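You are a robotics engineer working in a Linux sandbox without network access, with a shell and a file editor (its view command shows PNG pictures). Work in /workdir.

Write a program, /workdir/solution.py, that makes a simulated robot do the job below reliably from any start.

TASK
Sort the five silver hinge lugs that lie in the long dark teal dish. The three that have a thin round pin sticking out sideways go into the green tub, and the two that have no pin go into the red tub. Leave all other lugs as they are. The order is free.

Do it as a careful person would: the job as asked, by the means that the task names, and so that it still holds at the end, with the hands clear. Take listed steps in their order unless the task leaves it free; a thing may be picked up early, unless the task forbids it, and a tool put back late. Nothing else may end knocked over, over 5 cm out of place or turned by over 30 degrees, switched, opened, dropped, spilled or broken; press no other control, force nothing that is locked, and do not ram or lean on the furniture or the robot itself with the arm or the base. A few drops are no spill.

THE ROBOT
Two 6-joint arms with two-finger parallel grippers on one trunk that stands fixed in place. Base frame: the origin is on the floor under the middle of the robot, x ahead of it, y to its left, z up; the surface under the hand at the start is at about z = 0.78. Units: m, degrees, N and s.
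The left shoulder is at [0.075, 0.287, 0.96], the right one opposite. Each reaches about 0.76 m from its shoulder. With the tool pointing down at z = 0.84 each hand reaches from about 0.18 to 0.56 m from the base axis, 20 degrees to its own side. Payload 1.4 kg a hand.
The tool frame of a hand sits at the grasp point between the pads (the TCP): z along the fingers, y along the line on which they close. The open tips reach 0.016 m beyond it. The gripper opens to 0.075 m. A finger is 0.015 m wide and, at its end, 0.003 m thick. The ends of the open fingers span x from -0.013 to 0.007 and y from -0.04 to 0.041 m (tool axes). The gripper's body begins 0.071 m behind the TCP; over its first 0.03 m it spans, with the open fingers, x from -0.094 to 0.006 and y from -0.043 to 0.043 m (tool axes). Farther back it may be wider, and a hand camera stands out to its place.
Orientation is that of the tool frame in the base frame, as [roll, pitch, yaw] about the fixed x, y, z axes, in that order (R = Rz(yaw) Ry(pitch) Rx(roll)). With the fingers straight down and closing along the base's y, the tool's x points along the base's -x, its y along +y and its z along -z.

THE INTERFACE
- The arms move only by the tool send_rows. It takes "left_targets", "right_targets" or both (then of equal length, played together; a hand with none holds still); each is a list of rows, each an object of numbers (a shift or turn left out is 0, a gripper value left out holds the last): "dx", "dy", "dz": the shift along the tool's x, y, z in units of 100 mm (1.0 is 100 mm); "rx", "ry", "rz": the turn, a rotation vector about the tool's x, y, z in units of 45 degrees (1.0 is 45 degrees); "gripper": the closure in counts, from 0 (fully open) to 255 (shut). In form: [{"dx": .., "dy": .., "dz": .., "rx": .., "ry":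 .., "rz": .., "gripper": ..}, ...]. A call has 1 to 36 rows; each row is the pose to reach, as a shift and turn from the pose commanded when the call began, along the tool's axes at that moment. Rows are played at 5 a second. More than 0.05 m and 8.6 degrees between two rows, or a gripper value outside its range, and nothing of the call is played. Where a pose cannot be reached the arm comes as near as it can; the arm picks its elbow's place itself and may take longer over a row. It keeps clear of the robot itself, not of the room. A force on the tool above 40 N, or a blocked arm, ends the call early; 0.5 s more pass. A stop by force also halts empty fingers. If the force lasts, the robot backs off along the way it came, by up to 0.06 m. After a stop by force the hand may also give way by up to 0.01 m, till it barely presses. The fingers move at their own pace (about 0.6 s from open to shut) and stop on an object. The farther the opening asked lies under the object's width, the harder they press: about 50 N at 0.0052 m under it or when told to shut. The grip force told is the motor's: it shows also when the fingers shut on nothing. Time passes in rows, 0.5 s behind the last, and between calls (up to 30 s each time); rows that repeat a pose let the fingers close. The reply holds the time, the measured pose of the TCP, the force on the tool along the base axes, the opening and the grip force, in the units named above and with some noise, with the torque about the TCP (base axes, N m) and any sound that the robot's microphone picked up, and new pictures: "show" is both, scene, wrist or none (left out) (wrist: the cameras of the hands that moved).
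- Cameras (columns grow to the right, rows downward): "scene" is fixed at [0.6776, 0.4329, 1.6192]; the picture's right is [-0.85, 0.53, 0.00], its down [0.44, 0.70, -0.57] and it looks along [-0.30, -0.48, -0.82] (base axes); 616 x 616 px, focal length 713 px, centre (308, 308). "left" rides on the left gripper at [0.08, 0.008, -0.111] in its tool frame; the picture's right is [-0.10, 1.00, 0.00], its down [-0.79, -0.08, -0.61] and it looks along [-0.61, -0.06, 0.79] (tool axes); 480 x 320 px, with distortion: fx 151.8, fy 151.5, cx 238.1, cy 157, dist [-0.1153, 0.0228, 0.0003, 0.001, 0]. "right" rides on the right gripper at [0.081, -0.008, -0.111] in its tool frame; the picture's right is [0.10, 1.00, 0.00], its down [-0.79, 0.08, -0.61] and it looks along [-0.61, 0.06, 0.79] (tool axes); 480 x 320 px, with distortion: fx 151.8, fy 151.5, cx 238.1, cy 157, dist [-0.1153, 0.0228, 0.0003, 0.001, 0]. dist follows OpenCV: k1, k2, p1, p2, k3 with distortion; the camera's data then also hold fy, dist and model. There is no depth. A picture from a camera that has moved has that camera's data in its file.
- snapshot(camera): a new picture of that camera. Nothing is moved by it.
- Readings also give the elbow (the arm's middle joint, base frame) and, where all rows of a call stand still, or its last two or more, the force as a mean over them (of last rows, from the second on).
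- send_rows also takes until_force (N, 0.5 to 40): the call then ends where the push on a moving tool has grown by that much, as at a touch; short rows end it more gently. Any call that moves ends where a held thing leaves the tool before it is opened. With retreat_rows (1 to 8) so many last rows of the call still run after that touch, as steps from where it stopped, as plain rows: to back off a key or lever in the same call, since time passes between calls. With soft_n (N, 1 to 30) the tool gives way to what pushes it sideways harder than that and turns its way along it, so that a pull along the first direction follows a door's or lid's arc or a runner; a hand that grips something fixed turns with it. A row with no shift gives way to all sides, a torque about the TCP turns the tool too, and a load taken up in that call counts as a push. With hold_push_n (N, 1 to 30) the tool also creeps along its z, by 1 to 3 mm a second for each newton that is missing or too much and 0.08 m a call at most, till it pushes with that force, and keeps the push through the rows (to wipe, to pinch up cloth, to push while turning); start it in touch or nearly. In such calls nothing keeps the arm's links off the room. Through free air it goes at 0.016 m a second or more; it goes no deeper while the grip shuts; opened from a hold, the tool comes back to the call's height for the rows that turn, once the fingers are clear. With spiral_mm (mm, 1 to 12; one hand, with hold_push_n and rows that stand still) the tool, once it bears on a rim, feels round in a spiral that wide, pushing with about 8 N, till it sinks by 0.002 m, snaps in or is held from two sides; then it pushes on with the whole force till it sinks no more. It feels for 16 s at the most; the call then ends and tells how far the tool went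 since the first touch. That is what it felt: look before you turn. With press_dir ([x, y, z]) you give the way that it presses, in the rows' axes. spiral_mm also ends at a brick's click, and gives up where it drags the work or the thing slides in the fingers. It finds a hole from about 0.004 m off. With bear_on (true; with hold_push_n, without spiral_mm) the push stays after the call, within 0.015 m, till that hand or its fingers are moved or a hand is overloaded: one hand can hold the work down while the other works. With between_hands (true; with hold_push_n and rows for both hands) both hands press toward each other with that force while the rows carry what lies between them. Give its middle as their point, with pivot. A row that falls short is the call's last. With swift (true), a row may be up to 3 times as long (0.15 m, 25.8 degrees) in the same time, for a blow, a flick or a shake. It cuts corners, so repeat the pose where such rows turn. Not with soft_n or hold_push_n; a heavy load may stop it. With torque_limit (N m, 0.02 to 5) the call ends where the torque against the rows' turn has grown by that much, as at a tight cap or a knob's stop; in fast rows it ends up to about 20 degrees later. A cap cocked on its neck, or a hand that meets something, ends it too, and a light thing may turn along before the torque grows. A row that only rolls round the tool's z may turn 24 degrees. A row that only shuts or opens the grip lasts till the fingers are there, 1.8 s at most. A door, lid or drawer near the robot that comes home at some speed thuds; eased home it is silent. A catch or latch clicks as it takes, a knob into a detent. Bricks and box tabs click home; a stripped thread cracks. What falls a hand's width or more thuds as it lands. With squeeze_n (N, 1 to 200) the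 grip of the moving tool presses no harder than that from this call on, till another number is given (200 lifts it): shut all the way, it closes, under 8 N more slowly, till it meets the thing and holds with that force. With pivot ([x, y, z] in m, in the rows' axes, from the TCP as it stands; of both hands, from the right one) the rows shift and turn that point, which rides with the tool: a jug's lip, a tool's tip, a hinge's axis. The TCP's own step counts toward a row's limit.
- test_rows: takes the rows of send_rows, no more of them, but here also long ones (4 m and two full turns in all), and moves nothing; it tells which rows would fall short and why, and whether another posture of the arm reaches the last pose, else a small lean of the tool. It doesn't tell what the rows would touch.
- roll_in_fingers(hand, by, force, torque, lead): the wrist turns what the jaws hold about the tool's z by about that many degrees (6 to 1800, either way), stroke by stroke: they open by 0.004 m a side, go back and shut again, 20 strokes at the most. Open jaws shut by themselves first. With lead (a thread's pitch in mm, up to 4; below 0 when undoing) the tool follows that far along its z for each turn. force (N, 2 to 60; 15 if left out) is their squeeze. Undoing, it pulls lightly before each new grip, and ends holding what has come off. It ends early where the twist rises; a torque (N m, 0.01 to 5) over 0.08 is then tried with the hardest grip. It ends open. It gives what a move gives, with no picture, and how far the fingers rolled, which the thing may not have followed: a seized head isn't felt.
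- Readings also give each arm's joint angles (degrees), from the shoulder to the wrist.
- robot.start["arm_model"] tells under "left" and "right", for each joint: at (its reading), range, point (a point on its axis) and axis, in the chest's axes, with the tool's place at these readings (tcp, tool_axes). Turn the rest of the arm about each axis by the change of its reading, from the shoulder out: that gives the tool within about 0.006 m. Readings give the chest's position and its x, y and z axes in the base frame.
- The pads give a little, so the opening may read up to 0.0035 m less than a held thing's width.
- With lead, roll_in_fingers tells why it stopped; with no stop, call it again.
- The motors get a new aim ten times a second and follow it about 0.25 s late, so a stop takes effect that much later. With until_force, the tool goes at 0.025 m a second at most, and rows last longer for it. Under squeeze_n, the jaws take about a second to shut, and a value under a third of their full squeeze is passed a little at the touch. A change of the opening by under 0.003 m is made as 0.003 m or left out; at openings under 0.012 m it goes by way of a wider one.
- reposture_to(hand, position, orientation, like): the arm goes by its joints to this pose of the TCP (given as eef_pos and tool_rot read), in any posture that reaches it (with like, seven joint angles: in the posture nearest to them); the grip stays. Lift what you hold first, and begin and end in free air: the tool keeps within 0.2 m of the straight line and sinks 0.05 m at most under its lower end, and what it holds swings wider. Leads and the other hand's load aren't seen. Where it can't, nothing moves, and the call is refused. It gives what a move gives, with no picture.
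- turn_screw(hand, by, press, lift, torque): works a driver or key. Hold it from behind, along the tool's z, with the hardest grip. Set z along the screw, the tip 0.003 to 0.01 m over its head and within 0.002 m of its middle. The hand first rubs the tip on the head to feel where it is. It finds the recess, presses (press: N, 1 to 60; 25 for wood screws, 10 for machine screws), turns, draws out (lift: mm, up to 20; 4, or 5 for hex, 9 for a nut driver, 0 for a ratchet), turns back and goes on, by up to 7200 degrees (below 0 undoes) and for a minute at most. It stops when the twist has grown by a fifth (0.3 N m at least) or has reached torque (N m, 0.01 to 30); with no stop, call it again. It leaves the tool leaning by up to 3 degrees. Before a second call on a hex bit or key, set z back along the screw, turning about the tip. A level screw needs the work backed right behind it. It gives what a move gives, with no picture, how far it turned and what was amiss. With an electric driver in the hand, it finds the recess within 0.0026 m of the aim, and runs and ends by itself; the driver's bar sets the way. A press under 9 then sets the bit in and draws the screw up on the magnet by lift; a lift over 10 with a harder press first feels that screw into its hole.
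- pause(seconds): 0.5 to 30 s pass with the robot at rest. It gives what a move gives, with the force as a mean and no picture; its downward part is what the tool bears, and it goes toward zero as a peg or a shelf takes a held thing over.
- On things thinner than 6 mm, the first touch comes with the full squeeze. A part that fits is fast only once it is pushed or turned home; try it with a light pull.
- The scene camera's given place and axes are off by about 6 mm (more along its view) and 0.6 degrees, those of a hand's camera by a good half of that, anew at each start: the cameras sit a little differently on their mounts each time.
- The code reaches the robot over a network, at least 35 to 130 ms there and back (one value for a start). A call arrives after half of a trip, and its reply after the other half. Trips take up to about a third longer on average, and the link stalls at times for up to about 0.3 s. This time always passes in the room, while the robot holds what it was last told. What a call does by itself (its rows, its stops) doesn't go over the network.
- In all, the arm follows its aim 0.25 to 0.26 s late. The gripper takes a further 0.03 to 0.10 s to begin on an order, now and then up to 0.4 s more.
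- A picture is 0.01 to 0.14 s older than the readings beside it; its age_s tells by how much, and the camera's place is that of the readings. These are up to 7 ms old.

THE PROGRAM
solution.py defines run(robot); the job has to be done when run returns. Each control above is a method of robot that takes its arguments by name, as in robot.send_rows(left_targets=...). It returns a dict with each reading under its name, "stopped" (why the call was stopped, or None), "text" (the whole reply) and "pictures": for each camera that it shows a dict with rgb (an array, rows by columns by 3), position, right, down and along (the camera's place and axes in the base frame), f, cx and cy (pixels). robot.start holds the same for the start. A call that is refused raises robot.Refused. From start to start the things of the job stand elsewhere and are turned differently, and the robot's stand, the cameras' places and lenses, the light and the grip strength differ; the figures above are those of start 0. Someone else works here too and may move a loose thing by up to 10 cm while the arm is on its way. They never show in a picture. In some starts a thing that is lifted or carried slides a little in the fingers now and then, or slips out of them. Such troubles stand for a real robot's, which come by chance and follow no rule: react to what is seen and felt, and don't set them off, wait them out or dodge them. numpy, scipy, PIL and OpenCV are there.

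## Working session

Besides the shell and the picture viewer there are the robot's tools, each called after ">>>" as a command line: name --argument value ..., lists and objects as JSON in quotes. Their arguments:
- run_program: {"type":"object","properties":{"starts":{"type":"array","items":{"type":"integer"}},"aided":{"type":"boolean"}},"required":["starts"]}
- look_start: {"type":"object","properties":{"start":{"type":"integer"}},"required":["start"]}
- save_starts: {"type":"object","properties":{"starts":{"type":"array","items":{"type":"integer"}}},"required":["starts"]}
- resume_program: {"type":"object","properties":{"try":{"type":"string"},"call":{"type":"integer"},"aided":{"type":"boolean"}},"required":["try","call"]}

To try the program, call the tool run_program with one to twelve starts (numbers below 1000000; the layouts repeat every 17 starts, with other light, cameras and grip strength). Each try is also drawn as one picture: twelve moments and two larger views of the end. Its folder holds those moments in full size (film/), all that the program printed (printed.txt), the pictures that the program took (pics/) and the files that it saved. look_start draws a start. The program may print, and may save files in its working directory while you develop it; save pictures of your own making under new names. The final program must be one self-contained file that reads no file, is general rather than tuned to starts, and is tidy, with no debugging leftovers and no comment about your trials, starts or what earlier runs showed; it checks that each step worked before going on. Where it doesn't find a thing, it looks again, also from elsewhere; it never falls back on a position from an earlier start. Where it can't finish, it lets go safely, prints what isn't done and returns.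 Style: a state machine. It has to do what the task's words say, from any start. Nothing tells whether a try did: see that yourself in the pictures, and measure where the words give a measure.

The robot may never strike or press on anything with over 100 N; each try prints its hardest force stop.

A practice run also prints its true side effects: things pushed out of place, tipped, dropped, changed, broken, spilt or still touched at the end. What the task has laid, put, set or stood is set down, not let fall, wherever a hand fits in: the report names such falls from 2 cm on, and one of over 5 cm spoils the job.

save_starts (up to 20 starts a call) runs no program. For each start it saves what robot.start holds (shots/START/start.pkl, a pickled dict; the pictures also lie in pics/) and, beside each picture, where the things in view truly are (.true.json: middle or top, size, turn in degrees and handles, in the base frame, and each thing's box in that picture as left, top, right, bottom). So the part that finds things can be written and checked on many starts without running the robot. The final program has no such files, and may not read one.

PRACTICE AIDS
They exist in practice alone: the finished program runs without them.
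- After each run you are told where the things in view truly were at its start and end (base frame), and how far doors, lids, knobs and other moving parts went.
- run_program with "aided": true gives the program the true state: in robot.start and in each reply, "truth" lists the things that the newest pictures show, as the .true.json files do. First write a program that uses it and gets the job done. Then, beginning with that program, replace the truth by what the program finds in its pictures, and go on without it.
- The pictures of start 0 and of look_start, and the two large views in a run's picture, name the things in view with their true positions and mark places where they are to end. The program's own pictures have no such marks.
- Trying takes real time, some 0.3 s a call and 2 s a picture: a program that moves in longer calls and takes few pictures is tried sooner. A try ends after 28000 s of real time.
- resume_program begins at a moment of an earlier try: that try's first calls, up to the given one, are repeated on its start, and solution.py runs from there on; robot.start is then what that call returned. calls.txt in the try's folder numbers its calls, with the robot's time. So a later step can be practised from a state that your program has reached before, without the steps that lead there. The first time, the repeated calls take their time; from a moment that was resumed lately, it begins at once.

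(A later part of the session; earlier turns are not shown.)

```bash
cd /workdir && ls runs parts dev && wc -l parts/*.py && cat runs/005_start0/printed.txt | sed 's/ *$//' | head -150
```

```text
dev:
aid.py
base.py
build.sh
fing.py
geo.py
harness.py
lugfit.py
m0.png
m1.png
m2.png
main.py
mont.py
reach.py
show.py
t.py
tp.py
tr.py
tr2.py
tv.py
z.png
z2.png

parts:
a_geometry.py
b_vessel.py
c_lug.py
d_hand.py
e_plan.py
f_machine.py

runs:
002_start0
003_start0
005_start0
  140 parts/a_geometry.py
  145 parts/b_vessel.py
  214 parts/c_lug.py
  238 parts/d_hand.py
  145 parts/e_plan.py
  209 parts/f_machine.py
 1091 total
[find_vessels 0-3 t=None cpu=0.7]
calibrated True [ 0.0829  0.0054 -0.1148]
   align left teal dish 0.99 [-5.6 -9.6 -3.5] [-2.   0.1 -5.9]
   align left teal dish 1.0 [-2.3 -2.1 -0.1] [-0.2  0.2  0.3]
   seen in teal dish P [13. -0.  4.] 179 up[ 0. -0.  1.] g222 m0.95 ; n [-30.   0.   4.] -180 up[-0. -0.  1.] g165 m0.96 ; P [-73.  -0.   4.] 180 up[0. 0. 1.] g97 m0.91 ; n [57.  1.  4.] -178 up[-0. -0.  1.] g30 m0.96
[survey 3-8 t=None cpu=3.7]
[choose 8-8 t=None cpu=2.3] P [93.  0.  4.] -180 up[0. 0. 1.] g200 m1.00 | left [0.3907 0.089  0.8064] [-24.   7.   0.] open 0.0210 r11.9 -> green tub [0.5648 0.1691 0.806 ] [-24.   0.  -3.]
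   align left teal dish 0.98 [6.9 8.5 5.7] [1.6 0.1 0.5]
[approach 8-11 t=None cpu=0.1]
   align left teal dish 0.87 [-0.1  0.9  0. ] [-0.4  0.2 -0.3]
   miss [-0.8  0.2 -0.5]
   align left teal dish 0.91 [-0.8  0.3 -0.6] [-0.5  0.  -0.8]
   miss [ 0.1 -0.6 -1.2]
[grasp 11-21 t=29.6 cpu=0.1] width 0.0089
   align left green tub 1.0 [ 2.3  5.  -0.6] [ 0.7 -0.7  1.5]
[carry 21-23 t=None cpu=0.1] width 0.0089
   align left green tub 0.97 [-0.2 -0.3  1.2] [ 0.  -0.   0.1]
   miss [-0.8  0.  -0.5]
   align left green tub 0.98 [-0.7 -2.3  0.2] [-0.   0.1 -0.2]
   miss [-1.6 -2.2 -0.3]
[set_down 23-33 t=41.7 cpu=0.1]
   align left teal dish 1.0 [-10.3   0.3  -4.8] [-0.1  0.  -0.8]
   align left teal dish 1.0 [-0.4 -0.1 -0.4] [-0.   0.3  0.1]
   seen in teal dish P [14.  0.  4.] 180 up[ 0.  -0.1  1. ] g176 m0.95 ; n [-29.   1.   4.] -178 up[-0.  -0.1  1. ] g111 m0.94 ; P [-71.  -2.  16.] 157 up[-0.  -0.7 -0.7] g47 m0.81
[survey 33-37 t=None cpu=11.1]
[choose 37-37 t=None cpu=2.6] P [-75.   0.   4.] -180 up[0. 0. 1.] g200 m1.00 | left [ 0.3933 -0.0768  0.8058] [-17.   0.   0.] open 0.0210 r13.5 -> green tub [0.5332 0.1589 0.8058] [-17.   0.  29.]
   align left teal dish 0.93 [ 4.5 12.8  5.2] [2.5 0.2 0.1]
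[approach 37-40 t=None cpu=0.1]
   align left teal dish 0.92 [ 1.9 -1.   0.1] [-0.6  0.2 -0.1]
   miss [ 0.4 -0.2  0.7]
   align left teal dish 0.88 [-1.3 -0.9 -0.6] [-0.7 -0.6  0.8]
   miss [ 2.2 -1.6 -0.7]
[grasp 40-59 t=78.1 cpu=0.1] width 0.0089
   align left green tub 0.96 [-0.3  6.  -0.8] [-0.2 -0.8 -0.4]
[carry 59-61 t=None cpu=0.1] width 0.0089
   align left green tub 0.92 [-0.3  0.9  1. ] [0.1 0.1 0.4]
   miss [0.4 0.2 0. ]
   align left green tub 0.72 [-0.6 -1.   0.4] [0.1 0.2 0. ]
   miss [-0.2 -0.7  0.4]
[set_down 61-70 t=90.3 cpu=0.2]
   align left teal dish 1.0 [-12.8   1.3  -4.4] [-0.1 -0.  -1. ]
   align left teal dish 1.0 [-1.1 -0.2 -1. ] [-0.2  0.3  0. ]
   seen in teal dish P [14.  0.  4.] 179 up[ 0. -0.  1.] g218 m0.96 ; n [-29.   0.   4.] -178 up[-0.  -0.1  1. ] g139 m0.95
[survey 70-74 t=None cpu=1.8]
[choose 74-74 t=None cpu=2.6] P [14.  0.  4.] 179 up[ 0. -0.  1.] g218 m0.96 | left [0.3908 0.0101 0.8063] [-17.   7.  -0.] open 0.0212 r12.4 -> green tub [0.6018 0.1684 0.806 ] [-25.  -2.  -3.]
   align left teal dish 0.99 [ 5.2 11.4  7.9] [2.2 0.1 0.2]
[approach 74-77 t=None cpu=0.1]
   align left teal dish 0.91 [ 1.6 -0.8 -0.2] [-0.5 -0.   0.4]
   miss [-0.1  0.3  0.5]
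   align left teal dish 0.85 [ 0.4  0.8 -0.1] [-0.5  0.1 -0.3]
   miss [-1.   0.7  0.4]
[grasp 77-87 t=110.5 cpu=0.1] width 0.0089
   align left green tub 0.92 [ 5.6  3.8 -1.9] [ 0.7 -1.6  0.7]
[carry 87-89 t=None cpu=0.1] width 0.0089
   align left green tub 0.93 [0.4 0.5 1.7] [-0.2 -0.1  0.2]
   miss [ 0.4 -0.7 -0.9]
   align left green tub 0.8 [ 0.4 -0.6 -0.1] [-0.3  0.1 -0.2]
   miss [ 0.8 -1.4 -1.2]
[set_down 89-100 t=123.9 cpu=0.1]
calibrated True [ 0.0794 -0.009  -0.1108]
   align right teal dish 1.0 [14.5  4.4 -3.7] [-0.4 -1.1  1. ]
   align right teal dish 0.97 [-2.6 -3.2  2. ] [-0.2 -0.2 -0.5]
   seen in teal dish n [47. -0.  3.] 179 up[ 0.  -0.1  1. ] g208 m0.95
[survey 100-106 t=None cpu=8.2]
[choose 106-106 t=None cpu=2.5] n [-33.  -0.   4.] -180 up[0. 0. 1.] g200 m1.00 | right [ 0.393  -0.0348  0.8058] [-17.   0.   0.] open 0.0210 r13.7 -> red tub [ 0.5586 -0.1499  0.8058] [-17.   0.  -5.]
   align right teal dish 0.93 [-2.8 12.3  4. ] [ 2.7 -0.6  0.2]
[approach 106-109 t=None cpu=0.1]
   align right teal dish 0.94 [0.6 1.4 0.3] [-0.6  0.   0. ]
   miss [ 0.9 -0.4  1.5]
   align right teal dish 0.87 [ 1.7  1.7 -0. ] [-0.5  0.   0.4]
   miss [-0.6  1.3  1.5]
[grasp 109-120 t=155.9 cpu=0.1] width 0.0089
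   align right red tub 0.9 [-1.7 -7.6 -2.9] [-1.   0.2  0.8]
[carry 120-122 t=None cpu=0.1] width 0.0089
   align right red tub 0.86 [0.3 0.2 1.8] [-0.3  0.3 -0.5]
   miss [0.6 1.  0.5]
   align right red tub 0.76 [1.8 1.  0.4] [ 0.2 -0.   0.2]
   miss [0.1 2.8 1. ]
[set_down 122-131 t=167.6 cpu=0.1]
   align right teal dish 0.99 [ 9.6 -3.2 -4.2] [-0.1 -0.5 -0.7]
   align right teal dish 0.98 [-1.  -1.3  1.4] [-0.1 -0.3 -0.3]
   seen in teal dish n [47. -1.  3.] 178 up[ 0. -0.  1.] g221 m0.95
[survey 131-135 t=None cpu=1.1]
[choose 135-135 t=None cpu=2.6] n [47. -1.  3.] 178 up[ 0. -0.  1.] g221 m0.95 | right [0.3949 0.0438 0.8058] [-17.  -0.  88.] open 0.0221 r13.4 -> red tub [ 0.5843 -0.1278  0.807 ] [-20.  -7.  83.]
   align right teal dish 0.97 [ 9.4 -7.1  0.6] [-0.3 -0.2  0.2]
[approach 135-138 t=None cpu=0.1]
   align right teal dish 0.79 [2.3 3.  0.8] [-0.   0.1  0.4]
   miss [0.2 0.5 0.8]
   align right teal dish 0.64 [1.2 0.6 1.1] [ 0.  -0.3 -0.1]
   miss [-0.3  1.7  2.1]
[grasp 138-149 t=188.2 cpu=0.3] width 0.0096
   align right red tub 0.93 [ -8.3 -12.    1.5] [-2.2  0.2  0.5]
[carry 149-151 t=None cpu=0.1] width 0.0096
   align right red tub 0.91 [-0.5  2.1 -0.7] [ 0.5  0.6 -0.1]
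   miss [1.  0.5 2.1]
   align right red tub 0.94 [0.2 0.3 0.8] [-0.1 -0.1  0.2]
   miss [0.7 0.8 2.9]
[set_down 151-160 t=199.4 cpu=0.1]
   align right teal dish 1.0 [ 8.6 11.2 -4.3] [ 0.2 -1.3 -1.1]
   align right teal dish 1.0 [ 0.9 -2.  -0.6] [-0.1 -0.5  0.1]
   seen in teal dish
[survey 160-164 t=None cpu=0.2]
[choose 164-164 t=None cpu=0.0]
[verify 164-164 t=None cpu=0.0]
   align right red tub 0.98 [-8.   3.3  0.7] [1.4 0.2 1.1]
   align right red tub 0.99 [-0.6  0.9  2.3] [-0.2  0.3 -0.2]
   seen in red tub n [10.  2.  4.] -176 up[ 0.1 -0.   1. ] g256 m0.97 ; n [-18.  21.   4.] -170 up[ 0.  -0.1  1. ] g111 m0.98
   align left green tub 0.94 [ 0.1 -1.1 -0.1] [ 0.3 -0.3 -0.1]
   align left green tub 1.0 [0.7 2.  0.6] [0.2 0.1 0.4]
   seen in green tub P [-0.  8.  4.] -90 up[-0. -0.  1.] g126 m0.96 ; P [40.  6.  4.] -90 up[ 0.  -0.1  1. ] g202 m0.96
[survey 164-173 t=None cpu=3.8]
[choose 173-173 t=None cpu=0.0]
[verify 173-173 t=None cpu=0.0]
[finish 173-174 t=224.7 cpu=0.0]

END setbacks 0 [(False, 'red tub'), (False, 'red tub'), (True, 'green tub'), (True, 'green tub'), (True, 'green tub')]
```

```bash
cd /workdir && cat parts/a_geometry.py parts/b_vessel.py
```

```text
"""Sort the hinge lugs in the teal dish: with a pin to the green tub, without to the red one.

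The arms' readings are too coarse for parts this small, so every fine move is aimed by the hand's
own camera. The outline of the fingers tells where that camera sits on the hand, and the rim of a
vessel tells where it is in the room. The lugs are found by fitting a drawing of one to the pictures.

Lengths are in metres and poses are 4 x 4 matrices, in the base frame unless said otherwise.
"""
import enum
import functools
import itertools
from dataclasses import dataclass

import cv2
import numpy as np
from scipy import ndimage
from scipy.optimize import least_squares
from scipy.spatial import ConvexHull, cKDTree
from scipy.spatial.transform import Rotation, Slerp

MM = 0.001
TABLE_Z = 0.78
UP = np.array([0.0, 0.0, 1.0])
FINGERS_DOWN = np.diag([-1.0, 1.0, -1.0])


# ---------------------------------------------------------------------------------------- geometry

def turn(axes, degrees):
    return Rotation.from_euler(axes, degrees, degrees=True).as_matrix()


def turn_by(vector):
    return cv2.Rodrigues(np.asarray(vector, float))[0]


def turn_vector(rotation):
    return Rotation.from_matrix(rotation).as_rotvec()


def frame(position=(0, 0, 0), rotation=np.eye(3)):
    pose = np.eye(4)
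    pose[:3, :3], pose[:3, 3] = rotation, position
    return pose


def from_frame(pose, points):
    return np.asarray(points) @ pose[:3, :3].T + pose[:3, 3]


def into_frame(pose, points):
    return (np.asarray(points) - pose[:3, 3]) @ pose[:3, :3]


def shifted(pose, shift):
    return frame(pose[:3, 3] + shift, pose[:3, :3])


def at_height(pose, z):
    return shifted(pose, UP * (z - pose[2, 3]))


def nudged(pose, step, pivot):
    """The pose turned about the pivot by the vector step[3:] and then shifted by step[:3]."""
    rotation = turn_by(step[3:])
    return frame(pivot - rotation @ pivot + step[:3], rotation) @ pose


def heading(vector):
    return np.degrees(np.arctan2(vector[1], vector[0]))


def unit(vectors):
    return vectors / np.maximum(np.linalg.norm(vectors, axis=-1, keepdims=True), 1e-12)


def grid(*axes):
    return np.stack(np.meshgrid(*axes, indexing="ij"), -1).reshape(-1, len(axes))


# ---------------------------------------------------------------------------------------- pictures

def camera_pose(picture):
    axes = np.array([picture["right"], picture["down"], picture["along"]]).T
    return frame(picture["position"], Rotation.from_matrix(axes).as_matrix())


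def sample(image, pixels, method=cv2.INTER_LINEAR):
    """The image's values at a two-dimensional array of (column, row) places."""
    return cv2.remap(image, pixels.astype(np.float32), None, method)


class View:
    """A picture together with the pose of the camera that took it."""

    def __init__(self, picture, pose):
        self.rgb = np.asarray(picture["rgb"], np.float32)
        self.pose = pose
        self.focal = np.array([picture["f"], picture.get("fy", picture["f"])])
        self.centre = np.array([picture["cx"], picture["cy"]]) - 0.5
        self.distortion = np.asarray(picture.get("dist", np.zeros(5)), float)
        self.clear = np.ones(self.rgb.shape[:2], bool)  # False where the hand is in the way

    @property
    def eye(self):
        return self.pose[:3, 3]

    def project(self, points, pose=None):
        local = into_frame(self.pose if pose is None else pose, points)
        depth = np.maximum(local[..., 2], MM)
        x, y = (np.clip(local[..., k] / depth, -5, 5) for k in (0, 1))
        k1, k2, p1, p2, k3 = self.distortion
        r2 = x * x + y * y
        radial = 1 + r2 * (k1 + r2 * (k2 + r2 * k3))
        bent = [x * radial + 2 * p1 * x * y + p2 * (r2 + 2 * x * x),
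                y * radial + 2 * p2 * x * y + p1 * (r2 + 2 * y * y)]
        return np.stack(bent, -1) * self.focal + self.centre

    def across(self, points, tangents):
        """Unit vectors in the picture, square to a curve that is given by points and tangents."""
        along = unit(self.project(points + 0.1 * MM * tangents) - self.project(points))
        return np.stack([along[:, 1], -along[:, 0]], -1)

    def covered_by(self, points):
        """A mask of the pixels within the convex outline of the points."""
        mask = np.zeros(self.clear.shape, np.uint8)
        cv2.fillConvexPoly(mask, cv2.convexHull(np.rint(self.project(points)).astype(np.int32)), 1)
        return mask > 0

    def shows(self, points, mask=None):
        mask = self.clear if mask is None else mask
        return sample(mask.astype(np.float32), self.project(points)[None])[0] > 0.99


def level_plane(centre, reach, z, step):
    """A square array of points round the centre, at height z."""
    offsets = np.arange(-round(reach / step), round(reach / step) + 1) * step
    return grid(centre[0] + offsets, centre[1] + offsets, [z]).reshape(len(offsets), -1, 3)


# ----------------------------------------------------------------------------------------- vessels

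@dataclass(eq=False)
class Vessel:
    """An open container with a rounded rectangular rim. Its x axis runs along its length."""
    name: str
    length: float
    width: float
    height: float
    corner: float  # outer radius of the rim's corners
    rim: float  # breadth of the rim
    inset: float  # how far the floor's edge lies inside the rim's outer edge
    channel: int | None  # the colour channel that stands out in it, if any
    pose: np.ndarray | None = None

    floor = TABLE_Z + 4 * MM

    @property
    def middle(self):
        return self.pose[:3, 3]

    def outline(self, inset, height, count=96):
        """Evenly spaced points and outward normals of a level ring, in the vessel's own frame."""
        angles = np.radians((np.arange(4)[:, None] * 90 + np.linspace(0.01, 89.99, 16)).ravel())
        angles = np.append(angles, angles[0])
        normals = np.column_stack([np.cos(angles), np.sin(angles), 0 * angles])
        straight = np.array([self.length / 2 - self.corner, self.width / 2 - self.corner, 0])
        points = np.sign(normals) * straight + normals * (self.corner - inset) + UP * height
        way = np.append(0, np.cumsum(np.linalg.norm(np.diff(points, axis=0), axis=1)))
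        marks = np.linspace(0, way[-1], count, endpoint=False)
        both = np.column_stack([np.interp(marks, way, c) for c in np.hstack([points, normals]).T])
        return both[:, :3], both[:, 3:]

    def ring(self, inset, height):
        return from_frame(self.pose, self.outline(inset, height)[0])

    def beyond_edge(self, points):
        """How far points lie outside the rim's outer edge, seen from above; negative within it."""
        size = np.array([self.length, self.width])
        q = np.abs(into_frame(self.pose, points)[..., :2]) - size / 2 + self.corner
        return np.linalg.norm(np.maximum(q, 0), axis=-1) + np.minimum(q.max(-1), 0) - self.corner

    def clearance(self, points):
        """The distance of points from the wall. The space under the rim counts as wall."""
        out, z = self.beyond_edge(points), points[..., 2]
        top = TABLE_Z + self.height
        slope = (self.inset - self.rim) / (top - self.floor)
        within = (slope * (z - self.floor) - self.inset - out) / np.hypot(1, slope)
        return np.maximum(np.maximum(within, out), z - top)

    def rim_images(self, view):
        """An image in which the rim is a bright line, and a mask of where the colour suits it."""
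        rgb = cv2.GaussianBlur(view.rgb, (0, 0), 0.7)
        share = rgb / (rgb.sum(2, keepdims=True) + 1)
        lead = [share[..., k] - np.delete(share, k, 2).max(2) for k in (0, 1)]
        if self.channel is None:
            image, suits = rgb.min(2), (lead[0] < 0.12) & (lead[1] < 0.12)
        else:
            image, suits = rgb.mean(2), lead[self.channel] > 0.05
        return image, (suits & view.clear).astype(np.float32)

    def search(self, view, centre, reach):
        """The pose within reach of the centre at which the picture shows most of the rim."""
        step, directions = 2 * MM, 12
        image, suits = self.rim_images(view)
        margin = round((np.hypot(self.length, self.width) / 2) / step)
        plane = level_plane(centre, reach + margin * step, TABLE_Z + self.height, step)
        pixels = view.project(plane)
        image = cv2.GaussianBlur(sample(np.log(image + 20), pixels), (0, 0), 0.5)
        suits = sample(suits, pixels) > 0.5
        lines = []
        for angle in np.arange(directions) * np.pi / directions:
            aside = np.array([np.sin(angle), np.cos(angle)]) * (self.rim + 2 * MM) / step
            flanks = [cv2.warpAffine(image, np.column_stack([np.eye(2), s * aside]), image.shape)
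                      for s in (-1, 1)]
            line = np.clip((image - np.maximum(*flanks) - 0.02) / 0.08, 0, 1) * suits
            lines.append(cv2.GaussianBlur(cv2.dilate(line, np.ones((3, 3))), (0, 0), 0.8))
        points, normals = self.outline(self.rim / 2, 0, 48)
        size = len(plane) - 2 * margin
        best_score, best_pose = -1, None
        for yaw in range(0, 180, 3):
            rotation = turn("z", yaw)
            cells = np.rint(points @ rotation.T / step).astype(int) + margin
            bins = np.rint(heading(rotation @ normals.T) * directions / 180).astype(int) % directions
            score = sum(lines[k][i:i + size, j:j + size] for (i, j, _), k in zip(cells, bins))
            if score.max() > best_score:
                i, j = np.unravel_index(score.argmax(), score.shape)
                position = plane[i + margin, j + margin] - UP * self.height
                best_score, best_pose = score.max(), frame(position, rotation)
        if self.pose is not None and best_pose[:3, 0] @ self.pose[:3, 0] < 0:
            best_pose = best_pose @ frame(rotation=turn("z", 180))
        return best_pose

    def fit(self, view, guess, tilt_doubt):
        """Refine a pose in all six degrees of freedom. Also gives the share of the rim that fits."""
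        image, suits = self.rim_images(view)
        points, normals = self.outline(self.rim / 2, self.height, 144)
        pivot = guess[:3, 3] + UP * self.height
        doubt = np.append([30 * MM] * 3, np.radians([tilt_doubt, tilt_doubt, 10]))
        step, share = np.zeros(6), 0.0
        for reach in (8, 6, 4, 3, 2):
            pose = nudged(guess, step, pivot)
            ring, outward = from_frame(pose, points), normals @ pose[:3, :3].T
            pixels, across = view.project(ring), view.across(ring, np.cross(UP, outward))
            half = np.abs(((view.project(ring + outward * self.rim / 2) - pixels) * across).sum(1))
            offsets = np.arange(-reach, reach + 0.1, 0.2)
            probes = pixels[:, None] + offsets[:, None] * across[:, None]

            def beside(distances):
                aside = (distances[:, None] * across)[:, None]
                return np.array([sample(image, probes + s * aside, cv2.INTER_CUBIC) for s in (-1, 1)])

            crest, flanks = beside(np.maximum(half - 1.2, 0)).mean(0), beside(np.maximum(half + 1.2, 2))
            is_line = (crest > 1.02 * flanks.max(0) + 1) & (sample(suits, probes) > 0.5)
            strength = (crest - flanks.mean(0)) * is_line
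            peaks = strength.argmax(1)
            visible = view.shows(ring)
            found = visible & (strength.max(1) > 4) & (peaks > 0) & (peaks < len(offsets) - 1)
            if found.sum() < len(points) / 5:
                return guess, 0.0
            targets = pixels + offsets[peaks, None] * across

            def misses(trial):
                seen = view.project(from_frame(nudged(guess, trial, pivot), points))
                return ((seen - targets) * across).sum(1)[found]

            step = least_squares(lambda trial: np.append(misses(trial), trial / doubt), step,
                                 loss="cauchy", f_scale=reach / 3, x_scale=doubt).x
            share = (np.abs(misses(step)) < 1).sum() / max(visible.sum(), 0.6 * len(points))
        return nudged(guess, step, pivot), share

    def grounded(self, seen, eye):
        """The pose on the table that looks the same from the eye as a pose that was seen."""
        ray = from_frame(seen, UP * self.height) - eye
        top = eye + ray * (TABLE_Z + self.height - eye[2]) / ray[2]
        return frame(top - UP * self.height, turn("z", heading(seen[:3, 0])))


def make_vessels():
    tub = dict(length=0.164, width=0.124, height=0.055, corner=0.028, rim=0.0065, inset=0.021)
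    dish = dict(length=0.25, width=0.085, height=0.045, corner=0.0425, rim=0.004, inset=0.0175)
    return (Vessel("teal dish", channel=None, **dish), Vessel("green tub", channel=1, **tub),
            Vessel("red tub", channel=0, **tub))
```

```bash
cd /workdir && cat parts/c_lug.py
```

```text
# -------------------------------------------------------------------------------------------- lugs

def arc(radius, first=0, last=330, count=12):
    angles = np.radians(np.linspace(first, last, count))
    return radius * np.column_stack([np.cos(angles), np.sin(angles)])


def prism(outline, low, high, placing=np.eye(4)):
    """The faces, as (corners, outward normal), of a convex prism that is given in millimetres."""
    foot, top = (from_frame(placing, np.column_stack([outline, np.full(len(outline), z)])) * MM
                 for z in (low, high))
    sides = [np.array([foot[k], foot[k - 1], top[k - 1], top[k]]) for k in range(len(outline))]
    middle = (foot + top).mean(0) / 2
    faces = []
    for corners in [foot, top] + sides:
        normal = unit(np.cross(corners[1] - corners[0], corners[2] - corners[1]))
        faces.append((corners, normal * np.sign(normal @ (corners[0] - middle))))
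    return faces


class LugShape:
    """A block on the origin with a stud on top, a flat tongue along x and perhaps a pin along -y."""
    block_middle = np.array([0, 0, 5.5]) * MM

    def __init__(self, pinned):
        self.pinned = pinned
        block = prism([(-5, -5.5), (5, -5.5), (5, 5.5), (-5, 5.5)], 0, 11)
        tongue = prism([(5, -5.5), *(arc(5.5, -90, 90, 7) + (17.5, 0)), (5, 5.5)], 0, 3.2)
        parts = [(block, np.zeros(3)), (tongue, (1, 0, 0)), (prism(arc(1.9), 11, 16), UP)]
        if pinned:
            parts.append((prism(arc(2), 5.5, 16, frame((0, 0, 7), turn("x", 90))), (0, -1, 0)))
        self.points = self.surface([faces for faces, _ in parts])
        holes = prism(arc(2.1) + (17.5, 0), 0, 3.2)[:2]
        rows = [(corners, normal, side, 1) for faces, side in parts for corners, normal in faces]
        rows += [(corners, normal, (1, 0, 0), 0) for corners, normal in holes]
        self.normals, self.sides, self.metal = (np.array([row[k] for row in rows]) for k in (1, 2, 3))
        self.corners = np.vstack([row[0] for row in rows])
        self.first_corner = np.cumsum([0] + [len(row[0]) for row in rows])
        self.middle = self.points.mean(0)
        self.attitudes = self.resting_attitudes()

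    @staticmethod
    def surface(parts):
        axes = np.arange(-5, 24), np.arange(-15.5, 6), np.arange(17)
        points = grid(*axes) * MM
        solid = np.any([np.all([(points - corners[0]) @ normal < 0.01 * MM
                                for corners, normal in faces], 0) for faces in parts], 0)
        solid = solid.reshape([len(axis) for axis in axes])
        return points[(solid & ~ndimage.binary_erosion(solid)).ravel()]

    def resting_attitudes(self):
        """The rotations in which the lug can lie on a level floor."""
        planes = ConvexHull(self.corners - np.array([3.4, -self.pinned, 4.8]) * MM).equations
        downs = []
        for plane in sorted(planes, key=lambda p: -p[3]):
            foot = -plane[3] * plane[:3]
            stable = (planes[:, :3] @ foot + planes[:, 3]).max() < 0.05 * MM
            if stable and all(plane[:3] @ down < np.cos(np.radians(12)) for down in downs):
                downs.append(plane[:3])
        return [Rotation.align_vectors([-UP], [down])[0].as_matrix() for down in downs]

    def lying(self, spot, rotation):
        """The pose in which the lug has its middle over the spot and its lowest point as high."""
        position = spot - rotation @ self.middle
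        position[2] = spot[2] - (self.corners @ rotation[2]).min()
        return frame(position, rotation)

    def draw(self, pose, eye, origin, size):
        """The lug's shine from the eye, cast onto a level map with cells of a millimetre.

        The metal mirrors the room, so a face is bright where it throws the view up to the ceiling.
        """
        sight = unit(into_frame(pose, eye) - self.middle)
        facing = self.normals @ sight
        rise = (2 * facing[:, None] * self.normals - sight) @ pose[2, :3]
        shine = 255 * np.clip((rise - 0.1) / 0.4, 0, 1) * self.metal
        rays = from_frame(pose, self.corners) - eye
        cast = eye + rays * ((origin[2] - eye[2]) / rays[:, 2:])
        cells = np.rint(((cast - origin)[:, 1::-1] / MM + 0.5) * 4 - 0.5).astype(np.int32)
        canvas = np.zeros((4 * size, 4 * size), np.uint8)
        for k in np.argsort(self.sides @ sight, kind="stable"):
            if facing[k] > 0:
                cv2.fillConvexPoly(canvas, cells[self.first_corner[k]:self.first_corner[k + 1]], shine[k])
        return cv2.resize(canvas, (size, size), interpolation=cv2.INTER_AREA).astype(np.float32) / 255


SHAPES = (LugShape(pinned=False), LugShape(pinned=True))


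@dataclass(eq=False)
class Lug:
    shape: LugShape
    pose: np.ndarray
    vessel: Vessel | None  # None on the bare table
    gain: float = 0.0  # how much shine it accounts for, in square millimetres
    match: float = 0.0  # the correlation of its drawing with the pictures

    @property
    def middle(self):
        return from_frame(self.pose, self.shape.middle)

    @property
    def points(self):
        return from_frame(self.pose, self.shape.points)


class ShineMap:
    """What gleams on a vessel's floor or on the table, as seen from above, for each of some views."""
    window = 65
    slack = 12

    def __init__(self, views, masks, vessel, centre, reach):
        self.vessel = vessel
        z = vessel.floor if vessel else TABLE_Z
        self.plane = level_plane(centre, reach + self.window * MM, z, MM)
        self.eyes = [view.eye for view in views]
        self.blurs = [0.7 * np.linalg.norm(view.eye - centre) / view.focal[0] / MM for view in views]
        layers = [self.rectify(view, mask) for view, mask in zip(views, masks)]
        self.shine, self.seen = (np.array(layer, np.float32) for layer in zip(*layers))

    def rectify(self, view, mask):
        pixels = view.project(self.plane)
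        white = np.clip(sample(view.rgb.min(2), pixels, cv2.INTER_CUBIC), 0, 255)
        seen = sample(mask.astype(np.float32), pixels) > 0.99
        white[~seen] = np.median(white[seen]) if seen.any() else 0
        ground = cv2.medianBlur(white.astype(np.uint8), 35).astype(np.float32)
        return np.clip((white - ground - 10) / np.maximum(0.7 * (220 - ground), 40), 0, 1) * seen, seen

    def cells_round(self, point):
        i, j = np.rint((point - self.plane[0, 0])[:2] / MM).astype(int) - self.window // 2
        return np.s_[:, i:i + self.window, j:j + self.window]

    def drawings(self, shape, pose, cells):
        origin = self.plane[cells[1:]][0, 0]
        return np.minimum([1.3 * cv2.GaussianBlur(shape.draw(pose, eye, origin, self.window), (0, 0), blur)
                           for eye, blur in zip(self.eyes, self.blurs)], 1)

    def guesses(self, spot):
        """The best place near the spot for each shape, attitude and heading, likeliest first."""
        cells = self.cells_round(spot)
        border = [(0, 0)] + [(self.slack, self.slack)] * 2
        shine, seen = (np.pad(layer[cells], border, "edge") for layer in (self.shine, self.seen))
        found = []
        for shape in SHAPES:
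            for attitude, yaw in itertools.product(shape.attitudes, range(0, 360, 15)):
                rotation = turn("z", yaw) @ attitude
                drawings = self.drawings(shape, shape.lying(spot, rotation), cells)
                gain = sum(2 * cv2.matchTemplate(s, d, cv2.TM_CCORR) - cv2.matchTemplate(v, d * d, cv2.TM_CCORR)
                           for s, v, d in zip(shine, seen, drawings))
                shift = np.array(np.unravel_index(gain.argmax(), gain.shape)) - self.slack
                found.append((gain.max(), shape, shape.lying(spot + np.append(shift, 0) * MM, rotation)))
        return [guess[1:] for guess in sorted(found, key=lambda guess: -guess[0])]

    def refine(self, shape, pose):
        """The lug that fits best near a pose. Leaning and lying above the floor count against it."""
        middle = from_frame(pose, shape.middle)
        spot = np.append(middle[:2], from_frame(pose, shape.corners)[:, 2].min())
        cells = self.cells_round(spot)
        shine, seen = self.shine[cells], self.seen[cells]
        stride = np.array([0.5 * MM, 0.5 * MM, 0.5 * MM, 0.06, 0.06, 0.05])
        cost = np.array([0, 0, 0.8, 0.8, 0.8, 0])

        def posed(step):
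            step = step * stride
            return shape.lying(spot + step[:3], turn_by(step[3:]) @ pose[:3, :3])

        def misfit(step):
            return np.append((self.drawings(shape, posed(step), cells) - shine) * seen, step * cost)

        step = np.zeros(6)
        rest = misfit(step)
        for _ in range(8):
            slopes = np.array([misfit(step + e) - misfit(step - e) for e in np.eye(6)]) / 2
            change = np.clip(np.linalg.solve(slopes @ slopes.T + 0.2 * np.eye(6), slopes @ rest), -4, 4)
            trial = misfit(step - change)
            if trial @ trial > rest @ rest - 0.1:
                break
            step, rest = step - change, trial
        drawings = self.drawings(shape, posed(step), cells) * seen
        near = shine * ndimage.maximum_filter(drawings > 0.2, (1, 7, 7))
        match = (drawings * near).sum() / np.sqrt((drawings ** 2).sum() * (near ** 2).sum() + 1)
        return Lug(shape, posed(step), self.vessel, ((shine ** 2).sum() - rest @ rest) / len(shine), match)

    def lugs(self, region):
        """Account for the gleams in a region of the map one by one, the strongest first."""
        region, found = region.copy(), []
        for _ in range(12):
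            strength = cv2.GaussianBlur(self.shine.sum(0) / np.maximum(self.seen.sum(0), 1), (0, 0), 7) * region
            if strength.max() < 0.1:
                break
            spot = self.plane[np.unravel_index(strength.argmax(), strength.shape)]
            fits = [self.refine(*guess) for guess in self.guesses(spot)[:8]]
            lug = max(fits, key=lambda fit: fit.gain)
            region &= np.linalg.norm(self.plane - spot, axis=2) > 6 * MM
            if lug.gain > 30 and lug.match > 0.75:
                found.append(lug)
                cells = self.cells_round(lug.middle)
                free = ~ndimage.maximum_filter(self.drawings(lug.shape, lug.pose, cells) > 0.2, (1, 3, 3))
                self.shine[cells] *= free
                self.seen[cells] *= free
        return found


def vessel_map(vessel, views):
    mouth = vessel.ring(vessel.rim + 1.5 * MM, vessel.height)
    masks = [view.clear & view.covered_by(mouth) for view in views]
    return ShineMap(views, masks, vessel, vessel.middle, vessel.length / 2)


def lugs_in(vessel, views):
    chart = vessel_map(vessel, views)
    return chart.lugs(vessel.beyond_edge(chart.plane) < -vessel.inset / 2)
```

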